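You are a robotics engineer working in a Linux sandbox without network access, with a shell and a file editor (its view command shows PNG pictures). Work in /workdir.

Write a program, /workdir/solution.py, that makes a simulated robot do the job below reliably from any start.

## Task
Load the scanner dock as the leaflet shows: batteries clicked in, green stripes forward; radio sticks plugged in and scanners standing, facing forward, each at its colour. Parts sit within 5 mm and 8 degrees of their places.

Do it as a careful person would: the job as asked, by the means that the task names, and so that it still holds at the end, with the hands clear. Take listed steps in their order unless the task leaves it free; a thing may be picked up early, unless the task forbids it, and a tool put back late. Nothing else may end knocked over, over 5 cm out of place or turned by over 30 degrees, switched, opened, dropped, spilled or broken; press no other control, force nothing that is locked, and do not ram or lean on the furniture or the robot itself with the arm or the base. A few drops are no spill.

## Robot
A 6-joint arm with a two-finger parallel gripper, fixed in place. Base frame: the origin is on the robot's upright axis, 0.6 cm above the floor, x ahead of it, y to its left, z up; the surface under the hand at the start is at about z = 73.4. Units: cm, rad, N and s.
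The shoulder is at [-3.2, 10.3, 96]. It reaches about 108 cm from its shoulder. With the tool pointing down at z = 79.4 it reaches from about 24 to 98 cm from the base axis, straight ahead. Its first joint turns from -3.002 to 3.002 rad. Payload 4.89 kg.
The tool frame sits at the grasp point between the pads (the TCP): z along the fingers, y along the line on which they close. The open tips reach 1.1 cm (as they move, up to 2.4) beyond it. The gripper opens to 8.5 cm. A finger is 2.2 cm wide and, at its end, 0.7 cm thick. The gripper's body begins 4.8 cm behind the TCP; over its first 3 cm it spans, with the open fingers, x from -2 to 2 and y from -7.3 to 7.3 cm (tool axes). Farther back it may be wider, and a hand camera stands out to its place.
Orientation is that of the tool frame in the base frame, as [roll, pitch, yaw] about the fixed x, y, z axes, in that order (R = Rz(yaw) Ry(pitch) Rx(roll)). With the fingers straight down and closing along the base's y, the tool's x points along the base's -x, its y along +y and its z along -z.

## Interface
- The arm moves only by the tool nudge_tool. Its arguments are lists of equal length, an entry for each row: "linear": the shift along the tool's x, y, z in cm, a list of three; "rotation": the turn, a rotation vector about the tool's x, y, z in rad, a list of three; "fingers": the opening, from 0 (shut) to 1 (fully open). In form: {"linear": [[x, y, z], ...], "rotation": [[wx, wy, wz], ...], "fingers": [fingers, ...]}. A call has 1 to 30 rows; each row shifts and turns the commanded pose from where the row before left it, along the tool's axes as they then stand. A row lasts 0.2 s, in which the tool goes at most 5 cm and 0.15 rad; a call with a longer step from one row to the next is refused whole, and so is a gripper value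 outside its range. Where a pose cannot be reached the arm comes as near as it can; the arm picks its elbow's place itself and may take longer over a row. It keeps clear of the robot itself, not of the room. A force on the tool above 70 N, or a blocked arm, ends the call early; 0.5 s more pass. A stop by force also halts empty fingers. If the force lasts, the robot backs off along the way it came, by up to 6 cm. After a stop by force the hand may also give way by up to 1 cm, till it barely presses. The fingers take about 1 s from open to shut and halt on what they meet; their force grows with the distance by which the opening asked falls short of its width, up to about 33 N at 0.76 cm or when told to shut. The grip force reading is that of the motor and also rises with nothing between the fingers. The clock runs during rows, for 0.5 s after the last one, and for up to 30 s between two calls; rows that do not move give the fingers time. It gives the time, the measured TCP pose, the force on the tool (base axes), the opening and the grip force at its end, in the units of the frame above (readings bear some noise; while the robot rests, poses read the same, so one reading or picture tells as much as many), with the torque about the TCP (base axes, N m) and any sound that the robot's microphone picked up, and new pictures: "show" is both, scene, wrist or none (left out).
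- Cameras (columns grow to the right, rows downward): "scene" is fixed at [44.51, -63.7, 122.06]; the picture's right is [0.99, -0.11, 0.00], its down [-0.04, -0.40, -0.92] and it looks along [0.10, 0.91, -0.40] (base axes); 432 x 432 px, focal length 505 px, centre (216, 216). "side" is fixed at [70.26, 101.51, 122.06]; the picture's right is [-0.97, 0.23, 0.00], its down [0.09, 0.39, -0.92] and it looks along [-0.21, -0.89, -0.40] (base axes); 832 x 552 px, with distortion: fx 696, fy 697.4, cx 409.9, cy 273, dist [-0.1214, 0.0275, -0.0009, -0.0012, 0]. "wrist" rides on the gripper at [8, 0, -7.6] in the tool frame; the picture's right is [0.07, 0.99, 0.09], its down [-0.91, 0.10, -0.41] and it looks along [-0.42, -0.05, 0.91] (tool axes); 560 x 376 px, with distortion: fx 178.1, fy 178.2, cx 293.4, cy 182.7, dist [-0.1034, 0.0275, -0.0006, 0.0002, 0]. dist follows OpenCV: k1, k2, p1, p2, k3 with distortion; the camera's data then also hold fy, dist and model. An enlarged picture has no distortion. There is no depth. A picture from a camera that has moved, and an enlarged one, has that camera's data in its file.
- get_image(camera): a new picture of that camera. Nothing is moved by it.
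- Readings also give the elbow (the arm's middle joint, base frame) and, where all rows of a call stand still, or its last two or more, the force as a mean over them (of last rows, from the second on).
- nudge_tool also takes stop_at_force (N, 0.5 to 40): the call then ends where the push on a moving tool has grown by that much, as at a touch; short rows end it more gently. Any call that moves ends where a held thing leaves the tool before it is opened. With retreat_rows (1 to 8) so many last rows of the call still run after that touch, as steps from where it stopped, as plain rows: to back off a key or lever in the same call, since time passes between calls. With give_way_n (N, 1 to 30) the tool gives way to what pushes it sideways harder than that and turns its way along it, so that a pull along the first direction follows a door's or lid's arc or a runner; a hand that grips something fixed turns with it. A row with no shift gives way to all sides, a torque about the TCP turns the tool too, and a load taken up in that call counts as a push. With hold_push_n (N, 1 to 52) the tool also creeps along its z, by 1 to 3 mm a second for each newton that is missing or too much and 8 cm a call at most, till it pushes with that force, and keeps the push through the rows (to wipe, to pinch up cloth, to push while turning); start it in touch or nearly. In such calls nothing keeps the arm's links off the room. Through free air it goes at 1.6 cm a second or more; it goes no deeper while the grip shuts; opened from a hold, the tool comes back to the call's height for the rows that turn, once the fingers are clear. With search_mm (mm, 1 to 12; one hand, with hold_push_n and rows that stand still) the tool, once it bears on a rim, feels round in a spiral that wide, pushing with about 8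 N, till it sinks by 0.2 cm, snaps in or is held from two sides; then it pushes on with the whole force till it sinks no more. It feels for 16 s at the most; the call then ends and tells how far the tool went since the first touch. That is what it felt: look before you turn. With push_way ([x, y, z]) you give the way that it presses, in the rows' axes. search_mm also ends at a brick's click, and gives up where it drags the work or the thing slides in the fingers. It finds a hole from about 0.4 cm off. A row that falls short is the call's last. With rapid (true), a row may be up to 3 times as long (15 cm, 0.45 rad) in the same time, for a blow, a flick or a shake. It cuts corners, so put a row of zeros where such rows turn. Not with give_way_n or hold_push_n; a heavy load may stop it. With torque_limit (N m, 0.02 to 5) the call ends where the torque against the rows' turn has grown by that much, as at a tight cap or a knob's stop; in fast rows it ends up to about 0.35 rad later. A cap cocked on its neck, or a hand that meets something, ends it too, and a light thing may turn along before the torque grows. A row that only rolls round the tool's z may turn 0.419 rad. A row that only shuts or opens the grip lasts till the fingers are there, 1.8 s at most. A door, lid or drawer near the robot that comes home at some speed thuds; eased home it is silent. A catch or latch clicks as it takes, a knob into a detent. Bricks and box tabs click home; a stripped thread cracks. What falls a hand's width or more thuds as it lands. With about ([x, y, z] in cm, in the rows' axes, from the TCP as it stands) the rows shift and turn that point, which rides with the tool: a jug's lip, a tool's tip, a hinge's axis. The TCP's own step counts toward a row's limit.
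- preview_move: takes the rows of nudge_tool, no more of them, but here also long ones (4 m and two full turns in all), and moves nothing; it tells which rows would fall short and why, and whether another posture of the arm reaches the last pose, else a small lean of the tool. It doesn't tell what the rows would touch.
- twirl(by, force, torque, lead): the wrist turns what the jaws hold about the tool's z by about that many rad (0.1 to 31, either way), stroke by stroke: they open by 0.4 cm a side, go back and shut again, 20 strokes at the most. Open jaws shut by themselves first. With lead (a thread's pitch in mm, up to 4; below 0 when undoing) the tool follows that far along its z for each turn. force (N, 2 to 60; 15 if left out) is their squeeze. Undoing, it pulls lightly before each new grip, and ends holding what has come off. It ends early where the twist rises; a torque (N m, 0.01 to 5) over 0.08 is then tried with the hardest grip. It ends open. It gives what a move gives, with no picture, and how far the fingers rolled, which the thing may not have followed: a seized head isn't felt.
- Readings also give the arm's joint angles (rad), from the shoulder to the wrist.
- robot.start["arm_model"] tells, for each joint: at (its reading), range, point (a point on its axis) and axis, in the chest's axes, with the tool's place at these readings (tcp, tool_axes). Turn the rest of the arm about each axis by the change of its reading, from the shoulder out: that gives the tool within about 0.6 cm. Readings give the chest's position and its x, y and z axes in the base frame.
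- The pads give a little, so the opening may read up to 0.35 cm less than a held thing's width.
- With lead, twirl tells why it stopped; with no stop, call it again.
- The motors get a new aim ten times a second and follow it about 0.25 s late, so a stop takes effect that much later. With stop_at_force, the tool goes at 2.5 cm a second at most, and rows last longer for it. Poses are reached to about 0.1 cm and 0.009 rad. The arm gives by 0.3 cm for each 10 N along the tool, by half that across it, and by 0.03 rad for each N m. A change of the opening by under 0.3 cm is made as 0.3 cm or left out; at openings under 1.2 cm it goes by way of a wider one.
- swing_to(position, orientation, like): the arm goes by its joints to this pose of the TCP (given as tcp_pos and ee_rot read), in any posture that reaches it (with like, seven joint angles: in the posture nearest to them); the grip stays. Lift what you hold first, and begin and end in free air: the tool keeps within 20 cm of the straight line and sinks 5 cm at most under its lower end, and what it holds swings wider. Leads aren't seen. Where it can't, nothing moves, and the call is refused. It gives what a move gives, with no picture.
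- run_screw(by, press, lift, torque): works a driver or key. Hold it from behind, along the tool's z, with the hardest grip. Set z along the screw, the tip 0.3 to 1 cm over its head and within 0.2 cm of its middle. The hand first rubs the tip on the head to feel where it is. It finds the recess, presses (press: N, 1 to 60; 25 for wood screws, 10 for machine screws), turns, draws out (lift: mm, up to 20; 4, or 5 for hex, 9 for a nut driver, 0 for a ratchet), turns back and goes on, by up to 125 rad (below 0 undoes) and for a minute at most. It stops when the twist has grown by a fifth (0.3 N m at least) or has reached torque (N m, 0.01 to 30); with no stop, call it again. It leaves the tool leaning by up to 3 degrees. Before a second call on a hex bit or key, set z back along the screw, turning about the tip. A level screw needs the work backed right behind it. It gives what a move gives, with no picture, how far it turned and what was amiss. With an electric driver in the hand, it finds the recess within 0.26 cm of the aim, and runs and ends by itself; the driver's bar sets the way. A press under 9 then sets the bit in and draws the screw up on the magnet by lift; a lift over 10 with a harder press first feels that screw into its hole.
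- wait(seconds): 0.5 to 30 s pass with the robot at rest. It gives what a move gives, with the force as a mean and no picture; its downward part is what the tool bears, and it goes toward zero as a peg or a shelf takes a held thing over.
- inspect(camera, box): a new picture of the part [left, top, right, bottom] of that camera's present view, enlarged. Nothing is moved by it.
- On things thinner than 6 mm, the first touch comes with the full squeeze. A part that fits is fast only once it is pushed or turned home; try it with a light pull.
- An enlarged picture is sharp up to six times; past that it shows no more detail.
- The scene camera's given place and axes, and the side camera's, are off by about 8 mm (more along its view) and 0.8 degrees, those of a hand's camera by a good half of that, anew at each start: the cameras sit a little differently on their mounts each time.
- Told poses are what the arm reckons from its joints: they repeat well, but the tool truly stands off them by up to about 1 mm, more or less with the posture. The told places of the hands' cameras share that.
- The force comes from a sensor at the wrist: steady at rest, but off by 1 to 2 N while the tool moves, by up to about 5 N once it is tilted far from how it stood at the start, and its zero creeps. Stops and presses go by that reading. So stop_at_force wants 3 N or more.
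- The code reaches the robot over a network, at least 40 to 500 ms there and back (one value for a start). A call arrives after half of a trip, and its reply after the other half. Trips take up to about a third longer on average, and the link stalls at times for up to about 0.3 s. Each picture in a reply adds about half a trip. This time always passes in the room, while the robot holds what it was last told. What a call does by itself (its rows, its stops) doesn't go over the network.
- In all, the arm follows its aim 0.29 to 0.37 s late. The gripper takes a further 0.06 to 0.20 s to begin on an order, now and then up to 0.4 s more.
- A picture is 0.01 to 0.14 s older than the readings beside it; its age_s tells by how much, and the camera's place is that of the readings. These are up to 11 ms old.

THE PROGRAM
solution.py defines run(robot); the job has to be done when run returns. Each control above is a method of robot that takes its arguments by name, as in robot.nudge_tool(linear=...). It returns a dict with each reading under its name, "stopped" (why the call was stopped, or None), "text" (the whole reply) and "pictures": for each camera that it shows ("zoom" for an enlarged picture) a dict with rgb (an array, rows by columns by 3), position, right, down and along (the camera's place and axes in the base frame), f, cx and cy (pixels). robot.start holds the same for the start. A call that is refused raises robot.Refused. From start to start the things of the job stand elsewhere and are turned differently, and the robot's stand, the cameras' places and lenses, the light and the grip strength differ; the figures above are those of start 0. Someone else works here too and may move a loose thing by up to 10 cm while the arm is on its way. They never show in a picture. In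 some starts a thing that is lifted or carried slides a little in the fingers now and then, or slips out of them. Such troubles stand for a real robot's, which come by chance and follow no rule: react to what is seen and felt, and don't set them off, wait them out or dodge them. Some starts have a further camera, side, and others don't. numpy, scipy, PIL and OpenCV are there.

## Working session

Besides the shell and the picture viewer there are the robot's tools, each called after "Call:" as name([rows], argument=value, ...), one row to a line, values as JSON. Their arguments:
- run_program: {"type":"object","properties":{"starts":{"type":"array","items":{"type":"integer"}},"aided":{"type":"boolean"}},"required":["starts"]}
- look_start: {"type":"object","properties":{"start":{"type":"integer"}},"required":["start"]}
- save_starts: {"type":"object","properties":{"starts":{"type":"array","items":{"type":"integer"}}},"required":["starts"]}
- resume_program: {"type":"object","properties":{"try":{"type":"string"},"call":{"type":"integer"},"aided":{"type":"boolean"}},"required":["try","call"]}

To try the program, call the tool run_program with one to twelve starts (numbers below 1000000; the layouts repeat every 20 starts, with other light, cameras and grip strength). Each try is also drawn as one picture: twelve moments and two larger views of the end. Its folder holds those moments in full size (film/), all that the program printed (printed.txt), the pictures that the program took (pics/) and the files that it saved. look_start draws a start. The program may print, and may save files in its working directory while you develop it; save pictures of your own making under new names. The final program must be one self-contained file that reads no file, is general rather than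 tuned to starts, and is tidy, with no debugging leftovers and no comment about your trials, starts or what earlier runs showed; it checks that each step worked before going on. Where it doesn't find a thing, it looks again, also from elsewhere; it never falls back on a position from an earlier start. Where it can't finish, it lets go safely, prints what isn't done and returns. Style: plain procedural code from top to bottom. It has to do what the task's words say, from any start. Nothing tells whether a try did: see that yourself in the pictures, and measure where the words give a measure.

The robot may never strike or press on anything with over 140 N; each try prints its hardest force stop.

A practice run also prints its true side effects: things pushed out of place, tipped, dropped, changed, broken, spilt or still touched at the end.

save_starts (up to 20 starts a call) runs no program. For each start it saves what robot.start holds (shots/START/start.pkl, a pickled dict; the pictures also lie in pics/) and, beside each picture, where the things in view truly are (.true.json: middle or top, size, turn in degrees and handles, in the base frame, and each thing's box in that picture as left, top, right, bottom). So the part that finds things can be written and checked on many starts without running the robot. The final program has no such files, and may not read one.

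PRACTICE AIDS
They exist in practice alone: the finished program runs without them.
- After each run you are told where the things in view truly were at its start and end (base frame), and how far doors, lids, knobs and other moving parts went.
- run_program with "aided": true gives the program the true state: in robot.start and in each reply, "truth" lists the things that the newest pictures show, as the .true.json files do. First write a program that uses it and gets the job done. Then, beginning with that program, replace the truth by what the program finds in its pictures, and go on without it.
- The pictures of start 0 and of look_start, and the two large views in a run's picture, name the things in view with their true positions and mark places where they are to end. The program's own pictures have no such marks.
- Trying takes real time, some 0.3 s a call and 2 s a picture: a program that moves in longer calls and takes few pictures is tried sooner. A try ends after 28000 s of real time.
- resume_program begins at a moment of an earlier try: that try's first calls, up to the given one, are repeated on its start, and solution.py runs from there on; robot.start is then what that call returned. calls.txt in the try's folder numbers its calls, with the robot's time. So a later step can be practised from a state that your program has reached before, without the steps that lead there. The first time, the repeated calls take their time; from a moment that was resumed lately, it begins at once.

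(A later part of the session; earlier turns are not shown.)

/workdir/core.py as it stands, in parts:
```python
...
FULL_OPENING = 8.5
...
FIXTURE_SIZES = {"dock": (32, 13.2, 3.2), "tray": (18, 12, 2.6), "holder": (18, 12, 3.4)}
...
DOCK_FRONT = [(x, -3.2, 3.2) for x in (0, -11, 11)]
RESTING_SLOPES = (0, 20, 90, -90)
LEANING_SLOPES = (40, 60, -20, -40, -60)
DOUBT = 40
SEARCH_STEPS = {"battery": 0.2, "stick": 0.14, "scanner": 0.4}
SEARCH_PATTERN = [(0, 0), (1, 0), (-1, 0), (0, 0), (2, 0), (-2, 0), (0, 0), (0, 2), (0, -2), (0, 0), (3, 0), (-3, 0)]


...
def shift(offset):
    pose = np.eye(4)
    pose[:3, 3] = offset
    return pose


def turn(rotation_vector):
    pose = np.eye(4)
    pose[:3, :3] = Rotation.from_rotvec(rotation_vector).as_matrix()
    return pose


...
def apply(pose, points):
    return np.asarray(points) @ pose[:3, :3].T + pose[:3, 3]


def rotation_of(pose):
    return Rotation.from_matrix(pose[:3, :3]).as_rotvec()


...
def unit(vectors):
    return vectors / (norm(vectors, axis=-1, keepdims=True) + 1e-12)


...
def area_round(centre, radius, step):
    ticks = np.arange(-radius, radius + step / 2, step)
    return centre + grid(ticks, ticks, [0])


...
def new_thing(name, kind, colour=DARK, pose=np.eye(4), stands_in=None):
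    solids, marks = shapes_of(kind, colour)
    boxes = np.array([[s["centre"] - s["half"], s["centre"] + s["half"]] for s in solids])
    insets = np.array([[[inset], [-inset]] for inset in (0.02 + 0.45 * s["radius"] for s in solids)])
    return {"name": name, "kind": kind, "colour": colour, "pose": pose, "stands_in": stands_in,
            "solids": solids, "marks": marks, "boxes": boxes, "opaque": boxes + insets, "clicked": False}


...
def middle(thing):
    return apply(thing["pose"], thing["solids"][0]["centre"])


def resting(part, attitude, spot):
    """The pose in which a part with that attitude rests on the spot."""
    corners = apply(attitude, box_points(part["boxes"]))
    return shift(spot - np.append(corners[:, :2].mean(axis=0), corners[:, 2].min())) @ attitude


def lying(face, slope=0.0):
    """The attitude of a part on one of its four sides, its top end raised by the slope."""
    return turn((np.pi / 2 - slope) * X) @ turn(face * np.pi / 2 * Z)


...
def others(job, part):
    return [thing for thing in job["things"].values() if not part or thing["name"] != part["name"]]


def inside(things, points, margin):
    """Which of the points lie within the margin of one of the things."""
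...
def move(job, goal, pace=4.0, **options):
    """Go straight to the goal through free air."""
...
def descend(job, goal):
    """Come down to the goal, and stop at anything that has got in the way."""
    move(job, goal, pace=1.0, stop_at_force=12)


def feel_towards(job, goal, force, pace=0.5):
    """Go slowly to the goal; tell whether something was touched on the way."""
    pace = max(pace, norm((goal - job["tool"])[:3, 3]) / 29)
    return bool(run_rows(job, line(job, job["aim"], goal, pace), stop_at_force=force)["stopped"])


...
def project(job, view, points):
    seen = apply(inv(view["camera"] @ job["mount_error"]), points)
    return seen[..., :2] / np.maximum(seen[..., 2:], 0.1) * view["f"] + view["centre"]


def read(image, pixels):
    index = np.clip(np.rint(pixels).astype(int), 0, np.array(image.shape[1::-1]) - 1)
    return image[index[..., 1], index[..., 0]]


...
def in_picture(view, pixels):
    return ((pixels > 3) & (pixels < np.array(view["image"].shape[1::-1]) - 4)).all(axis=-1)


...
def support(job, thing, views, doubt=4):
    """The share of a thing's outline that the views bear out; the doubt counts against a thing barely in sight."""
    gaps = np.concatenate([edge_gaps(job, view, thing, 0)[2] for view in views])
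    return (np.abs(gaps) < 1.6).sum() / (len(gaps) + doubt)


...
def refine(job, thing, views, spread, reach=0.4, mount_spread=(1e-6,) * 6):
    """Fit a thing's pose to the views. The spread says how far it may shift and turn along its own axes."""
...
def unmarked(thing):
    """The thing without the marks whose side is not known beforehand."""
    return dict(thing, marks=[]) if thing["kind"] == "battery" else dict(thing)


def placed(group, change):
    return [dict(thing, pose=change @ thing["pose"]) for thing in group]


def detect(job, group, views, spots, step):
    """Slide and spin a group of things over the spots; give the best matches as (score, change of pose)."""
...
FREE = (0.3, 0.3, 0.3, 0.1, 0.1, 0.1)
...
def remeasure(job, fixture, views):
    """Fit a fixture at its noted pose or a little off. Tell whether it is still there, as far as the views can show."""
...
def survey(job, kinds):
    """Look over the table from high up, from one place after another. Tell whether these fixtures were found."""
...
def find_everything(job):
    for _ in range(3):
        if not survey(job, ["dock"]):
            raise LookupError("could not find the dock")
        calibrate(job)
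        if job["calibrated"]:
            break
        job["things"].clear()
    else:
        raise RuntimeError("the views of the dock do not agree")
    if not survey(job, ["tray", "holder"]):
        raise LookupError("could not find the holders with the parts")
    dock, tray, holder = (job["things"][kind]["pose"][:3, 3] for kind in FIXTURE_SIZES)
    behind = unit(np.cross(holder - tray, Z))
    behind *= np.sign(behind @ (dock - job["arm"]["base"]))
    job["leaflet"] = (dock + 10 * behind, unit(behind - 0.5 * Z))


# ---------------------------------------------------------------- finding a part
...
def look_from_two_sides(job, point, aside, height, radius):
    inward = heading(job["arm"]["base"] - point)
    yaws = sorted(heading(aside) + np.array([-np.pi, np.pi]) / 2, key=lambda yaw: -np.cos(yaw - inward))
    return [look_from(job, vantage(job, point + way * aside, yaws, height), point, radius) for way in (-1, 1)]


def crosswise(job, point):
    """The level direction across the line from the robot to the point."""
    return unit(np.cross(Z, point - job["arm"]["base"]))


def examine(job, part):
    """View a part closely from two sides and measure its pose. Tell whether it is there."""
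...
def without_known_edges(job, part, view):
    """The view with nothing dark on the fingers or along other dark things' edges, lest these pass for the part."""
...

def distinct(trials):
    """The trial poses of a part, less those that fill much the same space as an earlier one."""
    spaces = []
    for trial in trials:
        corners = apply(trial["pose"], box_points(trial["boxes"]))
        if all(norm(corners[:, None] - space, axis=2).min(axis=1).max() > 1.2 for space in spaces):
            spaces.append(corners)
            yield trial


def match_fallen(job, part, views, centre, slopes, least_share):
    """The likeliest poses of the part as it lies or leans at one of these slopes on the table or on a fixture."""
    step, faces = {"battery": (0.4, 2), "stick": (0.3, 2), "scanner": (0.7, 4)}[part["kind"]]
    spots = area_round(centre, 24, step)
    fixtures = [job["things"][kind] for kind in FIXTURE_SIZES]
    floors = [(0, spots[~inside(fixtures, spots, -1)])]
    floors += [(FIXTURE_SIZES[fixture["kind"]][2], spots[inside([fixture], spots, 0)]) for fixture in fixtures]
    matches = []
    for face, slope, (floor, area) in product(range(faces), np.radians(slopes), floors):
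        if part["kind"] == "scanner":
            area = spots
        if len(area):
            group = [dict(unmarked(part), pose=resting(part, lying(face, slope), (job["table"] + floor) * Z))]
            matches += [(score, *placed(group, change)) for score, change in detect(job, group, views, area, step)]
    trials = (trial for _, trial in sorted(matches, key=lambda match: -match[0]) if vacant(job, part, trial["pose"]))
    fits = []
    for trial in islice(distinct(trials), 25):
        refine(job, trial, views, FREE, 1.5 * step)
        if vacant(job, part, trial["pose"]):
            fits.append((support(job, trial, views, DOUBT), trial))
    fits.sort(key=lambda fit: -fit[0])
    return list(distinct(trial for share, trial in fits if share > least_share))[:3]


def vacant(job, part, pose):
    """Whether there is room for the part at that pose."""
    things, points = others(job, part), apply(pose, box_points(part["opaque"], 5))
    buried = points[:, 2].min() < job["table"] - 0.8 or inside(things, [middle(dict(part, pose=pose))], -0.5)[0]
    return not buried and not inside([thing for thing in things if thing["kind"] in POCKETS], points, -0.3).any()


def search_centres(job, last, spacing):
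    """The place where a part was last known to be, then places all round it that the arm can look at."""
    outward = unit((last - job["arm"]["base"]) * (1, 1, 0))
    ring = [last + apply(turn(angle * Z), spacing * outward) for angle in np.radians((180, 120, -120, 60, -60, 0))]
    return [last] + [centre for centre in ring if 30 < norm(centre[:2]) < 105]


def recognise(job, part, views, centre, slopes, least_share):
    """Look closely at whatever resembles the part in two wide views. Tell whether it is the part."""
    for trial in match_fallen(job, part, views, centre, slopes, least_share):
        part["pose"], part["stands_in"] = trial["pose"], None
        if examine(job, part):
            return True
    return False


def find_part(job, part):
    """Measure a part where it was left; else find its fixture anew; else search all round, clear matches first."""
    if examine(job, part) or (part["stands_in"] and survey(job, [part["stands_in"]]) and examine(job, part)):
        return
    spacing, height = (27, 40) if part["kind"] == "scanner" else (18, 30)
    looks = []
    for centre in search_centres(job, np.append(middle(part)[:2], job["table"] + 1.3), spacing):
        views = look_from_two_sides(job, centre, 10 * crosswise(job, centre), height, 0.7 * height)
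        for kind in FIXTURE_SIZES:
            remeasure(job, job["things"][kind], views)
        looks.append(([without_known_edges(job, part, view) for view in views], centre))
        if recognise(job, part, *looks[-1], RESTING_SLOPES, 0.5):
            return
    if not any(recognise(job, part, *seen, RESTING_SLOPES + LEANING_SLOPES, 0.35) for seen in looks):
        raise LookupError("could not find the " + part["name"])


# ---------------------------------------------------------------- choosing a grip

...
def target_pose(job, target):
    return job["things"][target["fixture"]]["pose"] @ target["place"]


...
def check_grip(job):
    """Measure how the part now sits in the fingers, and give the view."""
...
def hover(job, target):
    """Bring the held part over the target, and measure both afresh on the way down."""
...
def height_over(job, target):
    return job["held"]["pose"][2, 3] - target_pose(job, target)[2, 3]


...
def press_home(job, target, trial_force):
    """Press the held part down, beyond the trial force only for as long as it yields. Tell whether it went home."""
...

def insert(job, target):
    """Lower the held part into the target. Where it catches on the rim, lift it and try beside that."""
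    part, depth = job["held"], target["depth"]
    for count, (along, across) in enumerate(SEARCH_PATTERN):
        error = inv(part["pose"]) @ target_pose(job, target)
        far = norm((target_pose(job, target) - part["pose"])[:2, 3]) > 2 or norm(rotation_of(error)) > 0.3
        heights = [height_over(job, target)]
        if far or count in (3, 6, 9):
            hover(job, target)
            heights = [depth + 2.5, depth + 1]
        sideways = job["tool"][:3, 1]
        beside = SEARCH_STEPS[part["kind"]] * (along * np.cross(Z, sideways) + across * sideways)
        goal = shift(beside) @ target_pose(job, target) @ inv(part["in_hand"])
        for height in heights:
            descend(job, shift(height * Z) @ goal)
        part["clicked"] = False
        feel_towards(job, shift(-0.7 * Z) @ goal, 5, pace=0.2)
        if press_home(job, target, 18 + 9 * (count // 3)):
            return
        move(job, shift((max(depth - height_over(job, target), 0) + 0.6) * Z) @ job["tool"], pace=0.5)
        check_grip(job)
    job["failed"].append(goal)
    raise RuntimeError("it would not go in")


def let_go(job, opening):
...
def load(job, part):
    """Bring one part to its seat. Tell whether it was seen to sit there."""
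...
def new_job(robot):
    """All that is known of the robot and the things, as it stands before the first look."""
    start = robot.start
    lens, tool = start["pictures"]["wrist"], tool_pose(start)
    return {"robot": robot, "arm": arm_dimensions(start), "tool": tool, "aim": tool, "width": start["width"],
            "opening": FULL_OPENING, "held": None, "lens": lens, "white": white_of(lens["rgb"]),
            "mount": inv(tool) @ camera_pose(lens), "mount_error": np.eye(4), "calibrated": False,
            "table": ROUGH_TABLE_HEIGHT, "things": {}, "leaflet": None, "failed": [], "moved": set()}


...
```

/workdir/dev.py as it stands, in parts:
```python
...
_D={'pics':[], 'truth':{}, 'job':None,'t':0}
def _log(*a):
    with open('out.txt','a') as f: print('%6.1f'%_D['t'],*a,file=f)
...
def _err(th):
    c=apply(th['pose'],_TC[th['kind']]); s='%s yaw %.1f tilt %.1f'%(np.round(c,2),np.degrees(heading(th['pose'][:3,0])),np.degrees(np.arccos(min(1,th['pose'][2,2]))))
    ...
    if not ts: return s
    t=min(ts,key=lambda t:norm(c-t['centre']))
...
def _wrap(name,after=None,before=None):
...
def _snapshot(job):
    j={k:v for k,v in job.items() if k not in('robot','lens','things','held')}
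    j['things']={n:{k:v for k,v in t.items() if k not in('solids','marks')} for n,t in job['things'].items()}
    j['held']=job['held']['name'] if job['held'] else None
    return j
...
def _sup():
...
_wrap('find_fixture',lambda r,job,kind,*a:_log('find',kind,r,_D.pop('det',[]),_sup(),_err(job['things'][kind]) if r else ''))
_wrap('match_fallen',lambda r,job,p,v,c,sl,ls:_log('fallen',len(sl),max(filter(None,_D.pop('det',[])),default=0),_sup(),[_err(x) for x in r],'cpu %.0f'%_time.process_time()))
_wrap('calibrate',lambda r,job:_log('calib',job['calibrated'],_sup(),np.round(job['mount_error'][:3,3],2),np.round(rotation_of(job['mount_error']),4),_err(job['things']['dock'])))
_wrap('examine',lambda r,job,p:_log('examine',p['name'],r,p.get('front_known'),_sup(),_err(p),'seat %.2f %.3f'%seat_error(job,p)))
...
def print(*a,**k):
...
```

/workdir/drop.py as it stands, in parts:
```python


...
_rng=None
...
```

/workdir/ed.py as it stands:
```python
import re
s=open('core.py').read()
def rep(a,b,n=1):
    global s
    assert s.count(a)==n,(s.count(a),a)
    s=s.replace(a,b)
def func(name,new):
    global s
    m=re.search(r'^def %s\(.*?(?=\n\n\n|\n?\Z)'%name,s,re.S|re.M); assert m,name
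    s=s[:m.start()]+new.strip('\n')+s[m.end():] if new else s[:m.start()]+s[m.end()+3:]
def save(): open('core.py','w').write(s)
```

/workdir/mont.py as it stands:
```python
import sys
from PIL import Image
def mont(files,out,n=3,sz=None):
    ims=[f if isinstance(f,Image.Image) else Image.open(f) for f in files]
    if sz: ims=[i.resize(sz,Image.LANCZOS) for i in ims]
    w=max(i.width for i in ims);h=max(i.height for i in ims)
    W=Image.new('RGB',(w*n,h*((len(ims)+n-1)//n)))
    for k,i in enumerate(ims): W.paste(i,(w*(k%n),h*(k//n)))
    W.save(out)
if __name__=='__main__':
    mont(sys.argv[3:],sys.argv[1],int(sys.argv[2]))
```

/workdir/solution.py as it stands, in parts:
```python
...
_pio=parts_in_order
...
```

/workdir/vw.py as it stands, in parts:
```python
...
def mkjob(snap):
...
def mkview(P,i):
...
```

View /workdir/v1.png

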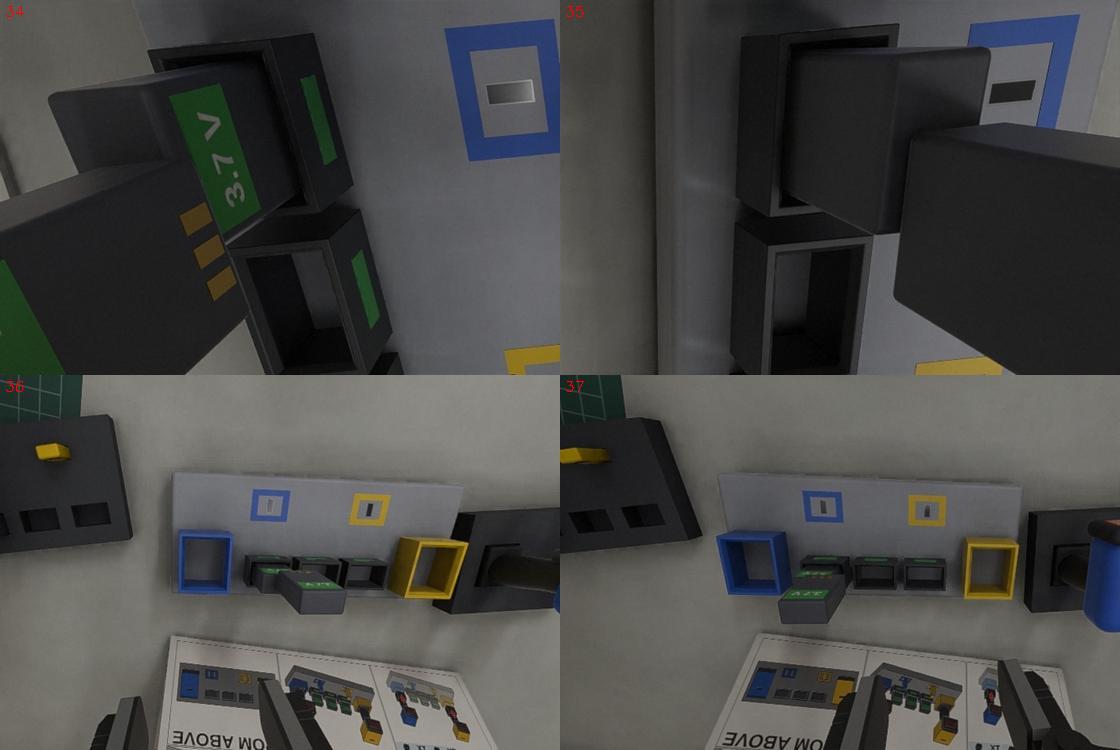

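View /workdir/v.png

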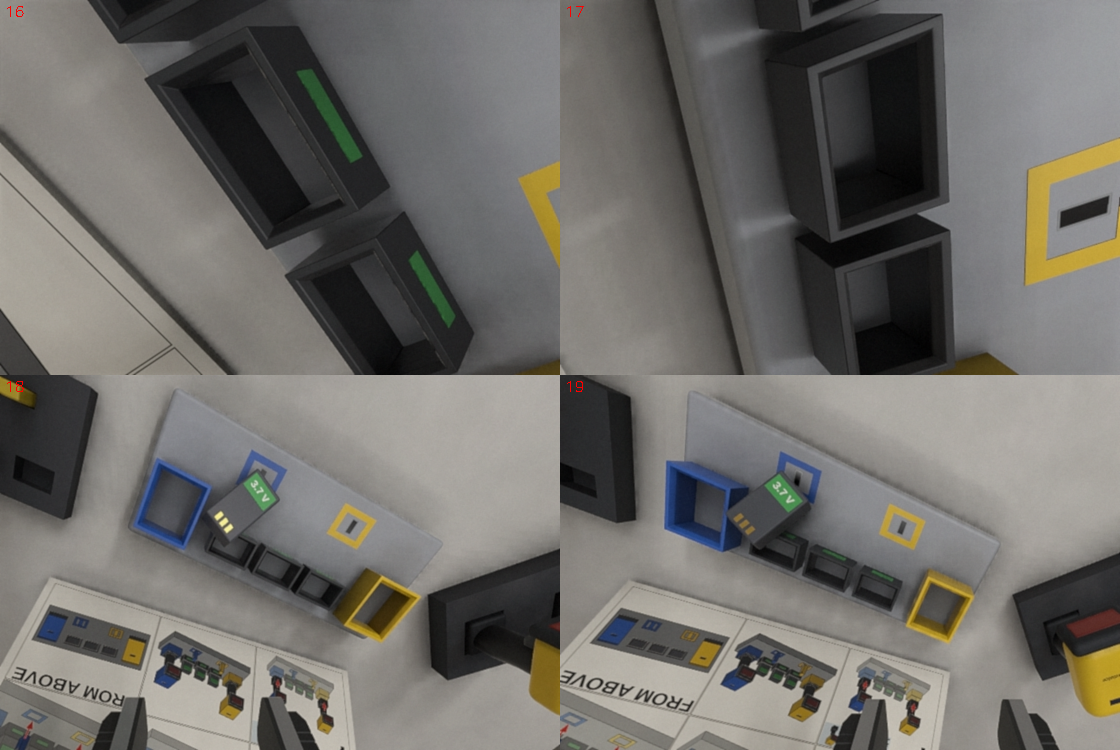

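```bash
cd /workdir && cp core.py core_033a.py && cat > e10.py <<'EOF'
from ed import *
rep('''RESTING_SLOPES = (0, 20, 90, -90)
LEANING_SLOPES = (40, 60, -20, -40, -60)
''','''SLOPES = (0, 20, -20, 40, -40, 60, -60, 90, -90)
''')
func('match_fallen','''
def match_fallen(job, part, views, centre):
    """The likeliest poses of the part as it lies or leans on the table or on other things, each with its support."""
    step, faces = {"battery": (0.4, 2), "stick": (0.3, 2), "scanner": (0.7, 4)}[part["kind"]]
    slopes = [np.radians(slope) for slope in SLOPES if slope >= 0 or part["kind"] != "battery"]
    things, matches = others(job, part), []
    for floor in job["table"] + np.arange(0, 10, 4 * step):
        spots = area_round(np.append(centre[:2], floor), 24, step)
        borne = inside(things, spots, 5 if part["kind"] == "scanner" else 1) | (floor == job["table"])
        spots = spots[borne & ~inside(things, spots + 1.3 * Z, -1)]
        for face, slope in product(range(faces), slopes if len(spots) else []):
            group = [dict(unmarked(part), pose=resting(part, lying(face, slope), floor * Z))]
            matches += [(score, *placed(group, change)) for score, change in detect(job, group, views, spots, step)]
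    trials = (trial for _, trial in sorted(matches, key=lambda match: -match[0]) if vacant(job, part, trial["pose"]))
    fits = []
    for trial in islice(distinct(trials), 25):
        refine(job, trial, views, FREE, 1.5 * step)
        if vacant(job, part, trial["pose"]):
            fits.append(dict(trial, support=support(job, trial, views, DOUBT)))
    return list(distinct(sorted(fits, key=lambda fit: -fit["support"])))[:3]
''')
save()
EOF
python e10.py; cat > chk7.py <<'EOF'
from vw import *
import time,os
from multiprocessing import Pool
if os.environ.get('OLD'): import core_031 as C
cv2.setNumThreads(1)
S=pickle.load(open('fallset.pkl','rb'))
TC={'stick':(0,0,2.45),'battery':(0,0,3.3),'scanner':(0,-2.08,7.95)}
def prep(s):
    run,i,name,P,t=s
    job=mkjob(P[1][1]); part=job['things'][name]
    for th in job['things'].values(): th.update({k:v for k,v in C.new_thing('',th['kind'],th['colour']).items() if k in('boxes','opaque')})
    K={'015_start39':.74,'016_start23':1.04,'017_start14':.89,'017_start15':1.02,'017_start19':.92,'023_start10':.94}.get(run,.88)/.88
    P=[(p,dict(s,white=s['white']*K)) for p,s in P]
    views=[mkview(P,0),mkview(P,1)]
    cs=[]
    for v in views:
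        d=v['camera'][:3,:3]@np.append((np.array(v['image'].shape[1::-1])/2-v['centre'])/v['f'],1)
        cs.append(v['camera'][:3,3]+d*(job['table']+1.3-v['camera'][2,3])/d[2])
    centre=np.mean(cs,axis=0)
    vis=t and all(bool(C.in_picture(v,C.project(job,v,np.array(t['centre'])))) for v in views)
    return job,part,views,centre,vis
def one(k):
    run,i,name,P,t=S[k]
    job,part,views,centre,vis=prep(S[k])
    views=[C.without_known_edges(job,part,v) for v in views]
    t0=time.time()
    r=C.match_fallen(job,part,views,centre,C.RESTING_SLOPES,0.0) if os.environ.get('OLD') else C.match_fallen(job,part,views,centre)
    errs=[np.linalg.norm(C.apply(x['pose'],TC[part['kind']])-t['centre']) for x in r]
    tag='ok ' if errs and errs[0]<1.2 else 'top3' if errs and min(errs)<1.2 else 'MISS'
    return f"{tag} {run[:3]}/{run[9:]}:{i} {name[-7:]} h{t['centre'][2]-job['table']:.1f} t{t['tilt']} {time.time()-t0:.0f}s "+' '.join('%.1f/%.2f'%(e,C.support(job,x,views,C.DOUBT)) for e,x in zip(errs,r))
if __name__=='__main__':
    ks=[];seen=set()
    for k,s in enumerate(S):
        if len(sys.argv)>1 and not any(a in f'{s[0]}:{s[1]} {s[2]}' for a in sys.argv[1:]): continue
        if not prep(s)[4]: continue
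        key=(s[0],s[2],tuple(np.round(s[4]['centre'])))
        if key in seen: continue
        seen.add(key); ks.append(k)
    with Pool(2) as p:
        for l in p.imap(one,ks): print(l,flush=True)
EOF
export OMP_NUM_THREADS=1 OPENBLAS_NUM_THREADS=1; (OLD=1 python chk7.py > chk7_old.txt; python chk7.py > chk7_new.txt) 2>&1 | tail -5
```

```text
Still running in the background as job /tmp/bash_jobs.1000/8a81387d9ffe (pid 7792).
```

```bash
cd /workdir && wc -l chk7_old.txt chk7_new.txt; paste -d'|' <(cut -c1-75 chk7_old.txt) <(awk '{printf "%s ",$1; for(i=6;i<=NF;i++) if ($i ~ /s$|\//) printf "%s ",$i; print ""}' chk7_new.txt)
```

```text
  39 chk7_old.txt
  39 total
ok  015/39:58 e stick h4.2 t90 6s 0.2/0.70 0.5/0.52 0.7/0.52|
top3 016/23:36 ttery 3 h4.2 t90 26s 17.9/0.74 0.2/0.74 0.8/0.70|
ok  016/23:55 e stick h1.0 t90 8s 0.1/0.66 8.3/0.54 0.4/0.52|
ok  016/23:64 w stick h0.6 t90 8s 0.1/0.75 17.9/0.47 15.4/0.42|
ok  016/23:91 scanner h7.9 t179 90s 0.0/0.85 2.6/0.43 28.4/0.43|
ok  016/23:120 scanner h4.0 t86 128s 0.1/0.79 0.5/0.67 0.9/0.54|
ok  017/14:87 e stick h4.2 t90 7s 0.2/0.60 5.0/0.52 8.7/0.51|
ok  017/15:24 ttery 3 h4.2 t90 37s 0.1/0.73 0.8/0.61 0.6/0.53|
ok  017/19:53 e stick h4.3 t90 8s 0.6/0.65 5.2/0.59 4.6/0.57|
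ok  023/10:24 ttery 1 h4.1 t90 28s 0.2/0.72 0.8/0.71 0.8/0.71|
ok  024/11:18 ttery 1 h1.0 t90 30s 0.1/0.74 0.8/0.72 0.7/0.64|
ok  024/11:63 e stick h0.6 t90 8s 0.2/0.73 0.5/0.59 10.2/0.56|
ok  024/11:90 w stick h1.0 t90 4s 0.3/0.73 0.9/0.54 25.3/0.52|
ok  024/11:120 scanner h2.6 t86 218s 0.0/0.80 1.0/0.53 4.2/0.50|
ok  024/12:18 ttery 1 h5.1 t90 37s 0.1/0.61 0.9/0.49 20.9/0.45|
MISS 024/12:48 ttery 2 h3.5 t149 40s 22.2/0.62 21.7/0.62 22.9/0.57|
ok  024/12:62 ttery 2 h4.3 t90 37s 0.2/0.52 0.3/0.47 1.0/0.47|
ok  024/12:93 ttery 3 h1.1 t90 38s 0.4/0.58 1.2/0.47 0.9/0.46|
ok  024/12:100 ttery 3 h1.1 t90 19s 0.3/0.60 0.3/0.53 0.8/0.49|
ok  024/12:119 e stick h1.1 t90 7s 0.5/0.67 0.8/0.55 1.1/0.51|
ok  024/12:128 w stick h4.3 t90 9s 0.3/0.71 0.8/0.54 18.6/0.53|
ok  024/12:154 scanner h3.3 t68 143s 0.1/0.62 0.6/0.47 1.7/0.45|
ok  024/12:179 scanner h3.3 t68 165s 0.2/0.75 4.1/0.47 5.0/0.46|
ok  024/13:26 ttery 2 h3.7 t90 24s 0.2/0.64 6.9/0.63 0.1/0.56|
ok  024/13:53 ttery 3 h4.3 t90 39s 0.1/0.74 0.7/0.71 1.2/0.63|
ok  024/13:116 e stick h0.6 t90 8s 0.3/0.66 0.1/0.63 0.5/0.58|
ok  024/13:126 e stick h0.6 t90 8s 0.2/0.78 0.3/0.61 14.3/0.53|
ok  024/13:152 w stick h0.6 t90 5s 0.3/0.70 0.4/0.69 0.8/0.57|
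ok  024/13:363 w stick h3.2 t90 5s 0.3/0.80 0.6/0.61 0.4/0.53|
MISS 024/13:409 scanner h2.6 t86 146s 41.9/0.47 40.7/0.47 42.4/0.41|
ok  024/13:873 scanner h2.6 t86 123s 0.2/0.72 11.0/0.71 11.5/0.51|
ok  024/16:19 ttery 1 h1.8 t90 39s 0.1/0.70 0.5/0.62 6.6/0.50|
ok  024/16:38 ttery 2 h1.0 t90 41s 0.3/0.55 2.5/0.55 2.1/0.48|
ok  024/16:86 w stick h1.0 t90 6s 0.3/0.65 0.9/0.59 0.3/0.57|
MISS 024/16:119 scanner h2.5 t86 140s 4.0/0.48 8.7/0.39 7.0/0.38|
MISS 024/16:147 scanner h-71.5 t86 21s 115.5/0.25 117.1/0.22 116.0/0.21|
ok  024/16:196 scanner h7.9 t179 43s 0.2/0.79 2.2/0.52 7.8/0.42|
MISS 026/1:23 scanner h-69.5 t89 168s 105.2/0.47 103.5/0.44 104.0/0.41|
ok  026/13:21 scanner h2.6 t86 172s 0.2/0.84 1.8/0.64 7.2/0.51|wc: chk7_new.txt: No such file or directory
awk: fatal: cannot open file `chk7_new.txt' for reading: No such file or directory
```

```bash
cd /workdir && while [ ! -f chk7_new.txt ]; do sleep 5; done; kill -- -$(cat /tmp/bash_jobs.1000/8a81387d9ffe/pid); tail -n +40 chk7_old.txt | cut -c1-80
```

```text
Still running in the background as job /tmp/bash_jobs.1000/a1669940bc19 (pid 8039).
```

```bash
cd /workdir && cat /tmp/bash_jobs.1000/a1669940bc19/stdout; cat > prof7.py <<'EOF'
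import cProfile,pstats,sys
a=sys.argv[1]; sys.argv=sys.argv[:1]
from chk7 import *
k=[k for k,s in enumerate(S) if f'{s[0]}:{s[1]}'==a][0]
cProfile.run('print(one(k))','/tmp/p'); pstats.Stats('/tmp/p').sort_stats('cumtime').print_stats(14)
EOF
export OMP_NUM_THREADS=1 OPENBLAS_NUM_THREADS=1; python prof7.py 032_start84:19 | cut -c1-130 | grep -v '^$'
```

```text
ok  026/13:43 scanner h2.6 t86 255s 0.4/0.70 11.0/0.56 7.5/0.44
ok  026/17:21 scanner h2.5 t84 101s 0.1/0.79 0.8/0.51 4.0/0.45
ok  026/18:22 scanner h3.2 t68 184s 0.3/0.71 4.2/0.56 0.5/0.51
ok  026/18:39 scanner h2.6 t86 225s 0.2/0.85 11.2/0.78 2.5/0.54
ok  026/19:19 scanner h7.0 t83 176s 0.1/0.72 0.8/0.58 1.0/0.58
ok  026/19:36 scanner h7.3 t101 130s 0.2/0.70 0.8/0.66 2.6/0.59
ok  032/82:18 ttery 1 h4.2 t90 42s 0.1/0.74 0.5/0.51 0.2/0.50
MISS 032/82:37 ttery 2 h13.1 t0 40s 23.4/0.66 23.6/0.62 24.5/0.59
MISS 032/82:68 ttery 2 h13.1 t1 31s 21.6/0.52 23.7/0.49 22.4/0.41
MISS 032/82:133 ttery 3 h13.1 t4 40s 17.4/0.65 29.3/0.58 24.3/0.57
ok  032/82:177 ttery 3 h1.0 t90 27s 0.1/0.53 0.5/0.51 2.9/0.47
ok  032/82:200 w stick h3.7 t90 7s 0.2/0.73 0.4/0.58 0.8/0.57
ok  032/82:227 e stick h1.0 t90 9s 0.1/0.67 0.7/0.55 11.6/0.53
MISS 032/84:19 ttery 1 h5.9 t115 38s 20.5/0.53 19.8/0.52 19.8/0.51
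top3 032/84:108 ttery 2 h4.2 t90 41s 5.8/0.62 0.1/0.58 0.9/0.45
MISS 032/84:144 ttery 3 h4.2 t90 42s 26.8/0.72 28.6/0.68 34.1/0.67
ok  032/84:191 w stick h3.8 t90 9s 0.1/0.70 0.9/0.62 10.7/0.55
ok  032/84:230 e stick h4.2 t90 8s 0.1/0.76 1.0/0.66 9.5/0.55
ok  032/84:370 e stick h0.6 t90 6s 0.2/0.72 1.1/0.44 0.4/0.41
ok  032/84:462 e stick h1.0 t90 6s 0.1/0.66 0.9/0.54 25.5/0.47
top3 032/87:17 ttery 1 h1.0 t90 43s 19.1/0.57 0.3/0.52 3.5/0.51
ok  032/87:36 ttery 2 h4.4 t90 43s 0.1/0.59 7.0/0.56 5.9/0.55
top3 032/87:55 ttery 3 h1.0 t90 46s 17.1/0.55 17.4/0.51 0.2/0.48
ok  032/87:96 w stick h4.2 t90 6s 0.1/0.72 0.9/0.64 21.7/0.60
ok  032/87:201 e stick h0.6 t90 8s 0.1/0.71 0.8/0.64 1.0/0.61
MISS 032/90:29 ttery 2 h5.8 t115 30s 13.1/0.61 14.6/0.50 25.4/0.49
ok  032/90:73 ttery 3 h5.1 t90 42s 0.2/0.67 26.3/0.63 26.3/0.59
ok  032/90:96 w stick h1.1 t90 5s 0.1/0.69 2.2/0.55 1.7/0.51
ok  032/90:125 e stick h0.6 t90 7s 0.2/0.80 0.8/0.63 2.4/0.46
ok  032/90:132 e stick h0.6 t90 9s 0.2/0.74 0.2/0.56 13.3/0.55
ok  032/94:19 ttery 2 h1.7 t90 31s 0.2/0.64 12.0/0.54 14.7/0.50
MISS 032/94:42 ttery 3 h7.5 t90 37s 24.2/0.60 24.8/0.56 26.1/0.53
ok  032/94:123 ttery 1 h0.9 t90 35s 0.1/0.63 12.0/0.51 0.8/0.45
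ok  032/94:146 w stick h0.5 t90 8s 0.2/0.73 25.1/0.55 22.7/0.55
ok  032/94:186 w stick h3.1 t90 4s 0.2/0.70 1.2/0.60 0.3/0.58
ok  032/94:208 e stick h0.5 t90 8s 0.1/0.68 8.4/0.57 0.2/0.56
ok  032/99:17 ttery 1 h1.0 t90 40s 0.2/0.74 1.0/0.62 17.4/0.51
ok  032/99:44 ttery 2 h3.3 t0 35s 0.1/0.69 0.4/0.55 19.6/0.48
MISS 032/99:59 ttery 3 h1.0 t90 42s 17.3/0.55 21.1/0.55 16.2/0.53
ok  032/99:84 w stick h1.0 t90 8s 0.1/0.61 1.1/0.51 25.5/0.50
ok  032/99:103 w stick h1.0 t90 7s 0.1/0.65 1.0/0.61 16.3/0.48
ok  032/99:127 e stick h0.5 t90 8s 0.1/0.73 21.0/0.52 12.4/0.52
MISS 032/84:19 ttery 1 h5.9 t115 125s 19.6/0.57 18.5/0.56 19.9/0.56
Mon Jan  4 10:00:49 2027    /tmp/p
         49702234 function calls in 125.528 seconds
   Ordered by: cumulative time
   List reduced from 277 to 14 due to restriction <14>
   ncalls  tottime  percall  cumtime  percall filename:lineno(function)
        1    0.000    0.000  125.528  125.528 {built-in method builtins.exec}
        1    0.000    0.000  125.528  125.528 <string>:1(<module>)
        1    0.027    0.027  125.528  125.528 /workdir/chk7.py:22(one)
        1    0.024    0.024  125.298  125.298 /workdir/core.py:873(match_fallen)
       70    0.975    0.014  124.302    1.776 /workdir/core.py:605(detect)
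    30759    4.886    0.000  121.117    0.004 /workdir/core.py:582(rough_scores)
    61976    4.529    0.000   77.756    0.001 /workdir/core.py:505(visible_edges)
   681736   11.538    0.000   56.900    0.000 /workdir/core.py:478(hidden)
  4031082   42.455    0.000   42.455    0.000 {method 'reduce' of 'numpy.ufunc' objects}
  1364306    0.494    0.000   16.876    0.000 {method 'min' of 'numpy.ndarray' objects}
  1395080    0.479    0.000   16.843    0.000 {method 'max' of 'numpy.ndarray' objects}
   127572   11.468    0.000   16.462    0.000 /workdir/core.py:464(read)
```

```bash
cd /workdir && cat > e11.py <<'EOF'
from ed import *
func('search_centres','''
def look_widely(job, centre):
    job["opening"] = FULL_OPENING
    return look_from_two_sides(job, centre, 10 * crosswise(job, centre), 33, 23)


def record_table(job):
    """Keep wide views round each fixture, against which a part that falls later will stand out."""
    for kind in ("holder", "dock", "tray"):
        centre = middle(job["things"][kind])
        job["records"].append((centre, look_widely(job, centre)))


def search_places(job, last):
    """Where to look for a part, and the earlier views of each place: first the recorded ones, then all round."""
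    outward = unit((last - job["arm"]["base"]) * (1, 1, 0))
    ring = [last + apply(turn(angle * Z), 22 * outward) for angle in np.radians((180, 120, -120, 60, -60, 0))]
    return (sorted(job["records"], key=lambda record: norm(record[0] - last))
            + [(centre, []) for centre in ring if 30 < norm(centre[:2]) < 105])
''')
func('recognise','''
def recognise(job, part, trials):
    """Look closely at each of the trial poses. Tell whether one of them is the part."""
    for trial in trials:
        part["pose"], part["stands_in"] = trial["pose"], None
        if examine(job, part):
            return True
    return False
''')
func('find_part','''
def find_part(job, part):
    """Measure a part where it was left; else find its fixture anew; else search all round, clear matches first."""
    if examine(job, part) or (part["stands_in"] and survey(job, [part["stands_in"]]) and examine(job, part)):
        return
    doubtful = []
    for centre, earlier in search_places(job, np.append(middle(part)[:2], job["table"] + 1.3)):
        views = look_widely(job, centre)
        for kind in FIXTURE_SIZES:
            remeasure(job, job["things"][kind], views)
        views = [only_changes(job, *pair, centre) for pair in zip(views, earlier)] or views
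        trials = match_fallen(job, part, [without_known_edges(job, part, view) for view in views], centre)
        doubtful += [trial for trial in trials if 0.35 < trial["support"] <= 0.5]
        if recognise(job, part, [trial for trial in trials if trial["support"] > 0.5]):
            return
    if not recognise(job, part, doubtful):
        raise LookupError("could not find the " + part["name"])
''')
rep('''def distinct(trials):''','''def only_changes(job, view, earlier, centre):
    """The view with no colour left where an earlier view from that place showed the same."""
    corners = [project(job, each, area_round(centre, 15, 30)).astype(np.float32) for each in (earlier, view)]
    before = cv2.warpPerspective(earlier["image"], cv2.getPerspectiveTransform(*corners), view["image"].shape[1::-1])
    now, before = (cv2.GaussianBlur(image, (0, 0), 1.5) for image in (view["image"], before))
    changed = (norm(now - before, axis=2) > 0.02 + 0.08 * norm(now, axis=2)).astype(np.uint8)
    changed = cv2.dilate(cv2.erode(changed, np.ones((5, 5), np.uint8)), np.ones((15, 15), np.uint8))
    return dict(view, colours=view["colours"] * changed)


def distinct(trials):''')
rep('''    job["leaflet"] = (dock + 10 * behind, unit(behind - 0.5 * Z))
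''','''    job["leaflet"] = (dock + 10 * behind, unit(behind - 0.5 * Z))
    record_table(job)
''')
rep('''"things": {}, "leaflet": None, "failed": [], "moved": set()}''','''"things": {}, "leaflet": None, "records": [], "failed": [], "moved": set()}''')
rep('''SEARCH_PATTERN = [(0, 0), (1, 0), (-1, 0), (0, 0), (2, 0), (-2, 0), (0, 0), (0, 2), (0, -2), (0, 0), (3, 0), (-3, 0)]
''','''SEARCH_PATTERN = [(sign * along, sign * across) for along, across in ((1, 0), (2, 0), (0, 1), (1, 1), (1, -1), (3, 0))
                  for sign in (0, 1, -1)]
''')
rep('''        if far or count in (3, 6, 9):''','''        if far or (count and not along and not across):''')
save()
EOF
python e11.py
python - <<'EOF'
s=open('/workdir/dev.py').read()
s=s.replace("lambda r,job,p,v,c,sl,ls:_log('fallen',len(sl),max(filter(None,_D.pop('det',[])),default=0),_sup(),[_err(x) for x in r]","lambda r,job,p,v,c:_log('fallen',np.round(c,2).tolist(),max(filter(None,_D.pop('det',[])),default=0),_sup(),['%.2f '%x['support']+_err(x) for x in r]")
s=s.replace("('robot','lens','things','held')","('robot','lens','things','held','records')")
s=s.replace("_wrap('calibrate'","_wrap('record_table',lambda r,job:_log('recorded',_sup()))\n_wrap('calibrate'")
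open('/workdir/dev.py','w').write(s)
EOF
cat > mkdrop.sh <<'EOF'
(cat core.py drop.py dev.py; echo "_DROP='$1'.split()"; echo "_pio=parts_in_order"; echo "parts_in_order=lambda job:[p for p in _pio(job) if p['kind'] in _DROP]") > solution.py
EOF
sh mkdrop.sh battery; python -c "import solution"; grep -n "18 + 9" core.py
```

```text
1200:        if press_home(job, target, 18 + 9 * (count // 3)):
```

```bash
cd /workdir && cat > e12.py <<'EOF'
from ed import *
rep('''SEARCH_PATTERN = [(sign * along, sign * across) for along, across in ((1, 0), (2, 0), (0, 1), (1, 1), (1, -1), (3, 0))
                  for sign in (0, 1, -1)]
''','''# For each round of feeling for a hole: the steps along and across the pads, tried either way, and the trial force.
SEARCH_ROUNDS = [(1, 0, 18), (2, 0, 27), (0, 1, 36), (0, 2, 44), (3, 0, 27), (1, 1, 27), (1, -1, 27)]
''')
func('insert','''
def insert(job, target):
    """Lower the held part into the target. Where it catches on the rim, lift it and try beside that."""
    part, depth = job["held"], target["depth"]
    for count, ((along, across, trial_force), side) in enumerate(product(SEARCH_ROUNDS, (0, 1, -1))):
        error = inv(part["pose"]) @ target_pose(job, target)
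        far = norm((target_pose(job, target) - part["pose"])[:2, 3]) > 2 or norm(rotation_of(error)) > 0.3
        heights = [height_over(job, target)]
        if far or (count and not side):
            hover(job, target)
            heights = [depth + 2.5, depth + 1]
        sideways = job["tool"][:3, 1]
        beside = side * SEARCH_STEPS[part["kind"]] * (along * np.cross(Z, sideways) + across * sideways)
        goal = shift(beside) @ target_pose(job, target) @ inv(part["in_hand"])
        for height in heights:
            descend(job, shift(height * Z) @ goal)
        part["clicked"] = False
        feel_towards(job, shift(-0.7 * Z) @ goal, 5, pace=0.2)
        if press_home(job, target, trial_force):
            return
        move(job, shift((max(depth - height_over(job, target), 0) + 0.6) * Z) @ job["tool"], pace=0.5)
        check_grip(job)
    job["failed"].append(goal)
    raise RuntimeError("it would not go in")
''')
save()
EOF
python e12.py; sh mkdrop.sh battery; python -c "import solution"; grep -h "did not close" runs/0[23]*/out.txt | cut -c8-120 | sort | uniq -c
```

```text
      1 PRINT battery 2: the fingers did not close on it properly (opening 0.0 cm)
      1 PRINT battery 2: the fingers did not close on it properly (opening 5.95 cm)
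      2 PRINT battery 2: the fingers did not close on it properly (opening 6.0 cm)
      1 PRINT battery 3: the fingers did not close on it properly (opening 0.0 cm)
      1 PRINT blue stick: the fingers did not close on it properly
      1 PRINT blue stick: the fingers did not close on it properly (opening 3.15 cm)
      1 PRINT blue stick: the fingers did not close on it properly (opening 4.0 cm)
      3 PRINT blue stick: the fingers did not close on it properly (opening 4.03 cm)
     20 PRINT yellow scanner: the fingers did not close on it properly
      1 PRINT yellow stick: the fingers did not close on it properly
      1 PRINT yellow stick: the fingers did not close on it properly (opening 0.0 cm)
      1 PRINT yellow stick: the fingers did not close on it properly (opening 3.96 cm)
      1 PRINT yellow stick: the fingers did not close on it properly (opening 4.08 cm)
      2 PRINT yellow stick: the fingers did not close on it properly (opening 7.32 cm)
      4 PRINT yellow stick: the fingers did not close on it properly (opening 7.37 cm)
      1 PRINT yellow stick: the fingers did not close on it properly (opening 7.39 cm)
```

Call:
run_program(starts=[102,104,110,114], aided=true)

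```text
start 102: the program ran to its end; ended at 974 s after 408 calls; force stops 0; side effects: none; picture: runs/033_start102/film.png
truly, at the start (base frame, cm): scanner dock middle [74.8, -22.9, 76.5], turned -124.0 degrees; yellow stocktake scanner middle [91.8, 4.0, 81.8], turned -119.0 degrees; blue stocktake scanner middle [87.1, -4.4, 81.8], turned -119.0 degrees; scanner battery middle [59.7, -42.2, 77.1], turned 64.0 degrees; scanner battery middle [57.3, -47.0, 77.1], turned -116.0 degrees; scanner battery middle [55.0, -51.9, 77.1], turned 64.0 degrees; yellow radio stick middle [53.5, -41.3, 76.3], turned -113.0 degrees; blue radio stick middle [50.4, -47.6, 76.3], turned -116.0 degrees; battery holder middle [54.6, -45.7, 74.5], turned -116.0 degrees
truly, at the end (base frame, cm): scanner dock middle [74.8, -22.9, 76.5], turned -124.0 degrees; yellow stocktake scanner middle [91.8, 4.0, 81.8], turned -119.0 degrees; blue stocktake scanner middle [87.1, -4.4, 81.8], turned -119.0 degrees; scanner battery middle [80.5, -20.2, 79.7], turned -124.0 degrees; scanner battery middle [77.5, -24.7, 79.7], turned -123.0 degrees; scanner battery middle [74.5, -29.2, 79.7], turned -123.0 degrees; yellow radio stick middle [53.3, -41.6, 76.3], turned -116.0 degrees; blue radio stick middle [50.4, -47.9, 76.3], turned -116.0 degrees; scanner dock leaflet middle [97.8, -33.9, 86.5], turned -131.0 degrees; battery holder middle [54.6, -46.1, 74.5], turned -116.0 degrees; scanner holder middle [91.3, -1.2, 74.9], turned -119.0 degrees
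battery 1: DROPPED at [ 80.5 -20.2  82.9]
battery 2: DROPPED at [ 59.8 -44.5  85.6]
battery 3: DROPPED at [ 68.8 -35.9  85.5]
All parts are seated in the dock.

start 104: the program ran to its end; ended at 1066 s after 425 calls; force stops 0; side effects: none; picture: runs/033_start104/film.png
truly, at the start (base frame, cm): scanner dock middle [70.2, -30.0, 77.4], turned -140.0 degrees; yellow stocktake scanner middle [89.4, -11.2, 82.6], turned -92.0 degrees; blue stocktake scanner middle [89.8, -1.6, 82.6], turned -92.0 degrees; scanner battery middle [54.0, -51.3, 78.0], turned 42.0 degrees; scanner battery middle [50.1, -54.9, 78.0], turned -138.0 degrees; scanner battery middle [46.1, -58.5, 78.0], turned 42.0 degrees; yellow radio stick middle [48.6, -48.1, 77.1], turned 44.0 degrees; blue radio stick middle [43.4, -52.8, 77.1], turned 43.0 degrees; battery holder middle [48.0, -52.7, 75.4], turned -138.0 degrees; scanner dock leaflet middle [84.8, -48.8, 87.3], turned -134.0 degrees
truly, at the end (base frame, cm): scanner dock middle [70.2, -30.0, 77.4], turned -140.0 degrees; yellow stocktake scanner middle [89.4, -11.2, 82.6], turned -92.0 degrees; blue stocktake scanner middle [89.8, -1.6, 82.6], turned -92.0 degrees; scanner battery middle [76.4, -28.9, 80.6], turned -139.0 degrees; scanner battery middle [72.3, -32.4, 80.6], turned -140.0 degrees; scanner battery middle [68.2, -36.0, 80.6], turned -139.0 degrees; yellow radio stick middle [48.6, -48.2, 77.1], turned 43.0 degrees; blue radio stick middle [43.3, -52.9, 77.1], turned 43.0 degrees; scanner dock leaflet middle [85.0, -48.9, 87.3], turned -134.0 degrees; battery holder middle [47.9, -52.8, 75.4], turned -138.0 degrees
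battery 1: DROPPED at [ 61.3 -44.2  83.7]
battery 2: DROPPED at [ 57.9 -46.9  86.4]
battery 3: DROPPED at [ 62.9 -41.4  86.5]
All parts are seated in the dock.

start 110: the program ran to its end; ended at 868 s after 383 calls; force stops 0; side effects: none; picture: runs/033_start110/film.png
truly, at the start (base frame, cm): scanner dock middle [62.7, 30.3, 77.8], turned -107.0 degrees; yellow stocktake scanner middle [63.4, 69.3, 83.1], turned -95.0 degrees; blue stocktake scanner middle [62.6, 59.7, 83.1], turned -95.0 degrees; scanner battery middle [61.5, 5.8, 78.4], turned 100.0 degrees; scanner battery middle [62.5, 0.5, 78.4], turned -80.0 degrees; scanner battery middle [63.4, -4.8, 78.4], turned -82.0 degrees; yellow radio stick middle [55.9, 2.8, 77.6], turned -76.0 degrees; blue radio stick middle [57.2, -4.0, 77.6], turned 105.0 degrees; battery holder middle [59.5, -0.1, 75.8], turned -80.0 degrees; scanner dock leaflet middle [87.0, 23.9, 87.8], turned -85.0 degrees
truly, at the end (base frame, cm): scanner dock middle [62.7, 30.3, 77.8], turned -107.0 degrees; yellow stocktake scanner middle [63.4, 69.3, 83.1], turned -95.0 degrees; blue stocktake scanner middle [62.6, 59.7, 83.1], turned -95.0 degrees; scanner battery middle [64.2, 24.2, 81.0], turned -107.0 degrees; scanner battery middle [67.3, 34.6, 81.0], turned -107.0 degrees; scanner battery middle [65.7, 29.4, 81.0], turned -107.0 degrees; yellow radio stick middle [55.9, 2.8, 77.6], turned -76.0 degrees; blue radio stick middle [57.2, -4.1, 77.6], turned 105.0 degrees; scanner dock leaflet middle [87.0, 23.9, 87.8], turned -85.0 degrees; battery holder middle [59.5, -0.1, 75.8], turned -80.0 degrees
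battery 1: DROPPED at [66.  29.1 84.2]
battery 2: DROPPED at [63.4  7.9 86.8]
battery 3: DROPPED at [64.   6.7 86.8]
All parts are seated in the dock.

start 114: the program ran to its end; ended at 697 s after 250 calls; force stops 0; side effects: none; picture: runs/033_start114/film.png
truly, at the start (base frame, cm): scanner dock middle [78.1, -26.8, 77.3], turned -122.0 degrees; yellow stocktake scanner middle [94.9, -10.4, 82.6], turned -124.0 degrees; blue stocktake scanner middle [100.3, -2.4, 82.6], turned -125.0 degrees; scanner battery middle [62.9, -51.1, 77.9], turned 43.0 degrees; scanner battery middle [58.9, -54.7, 77.9], turned -137.0 degrees; scanner battery middle [55.0, -58.4, 77.9], turned 43.0 degrees; yellow radio stick middle [52.3, -52.7, 77.1], turned 43.0 degrees; blue radio stick middle [57.4, -47.9, 77.1], turned 43.0 degrees
truly, at the end (base frame, cm): scanner dock middle [78.1, -26.8, 77.3], turned -122.0 degrees; yellow stocktake scanner middle [94.9, -10.4, 82.6], turned -124.0 degrees; blue stocktake scanner middle [100.3, -2.4, 82.6], turned -125.0 degrees; scanner battery middle [62.9, -51.0, 77.9], turned 43.0 degrees; scanner battery middle [83.7, -23.9, 80.6], turned -122.0 degrees; scanner battery middle [80.2, -28.1, 82.6], turned -140.0 degrees; yellow radio stick middle [52.3, -52.7, 77.1], turned 43.0 degrees; blue radio stick middle [57.4, -47.9, 77.1], turned 43.0 degrees; scanner dock leaflet middle [90.8, -49.3, 87.3], turned -123.0 degrees; battery holder middle [56.9, -52.5, 75.3], turned -137.0 degrees; scanner holder middle [99.3, -7.6, 75.7], turned -124.0 degrees
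battery 2: DROPPED at [ 78.1 -33.1  83.9]
battery 3: DROPPED at [ 79.  -30.6  86.3]
could not find the battery 3
found no way to bring the battery 1 to its seat
Not done: battery 1, battery 3
```

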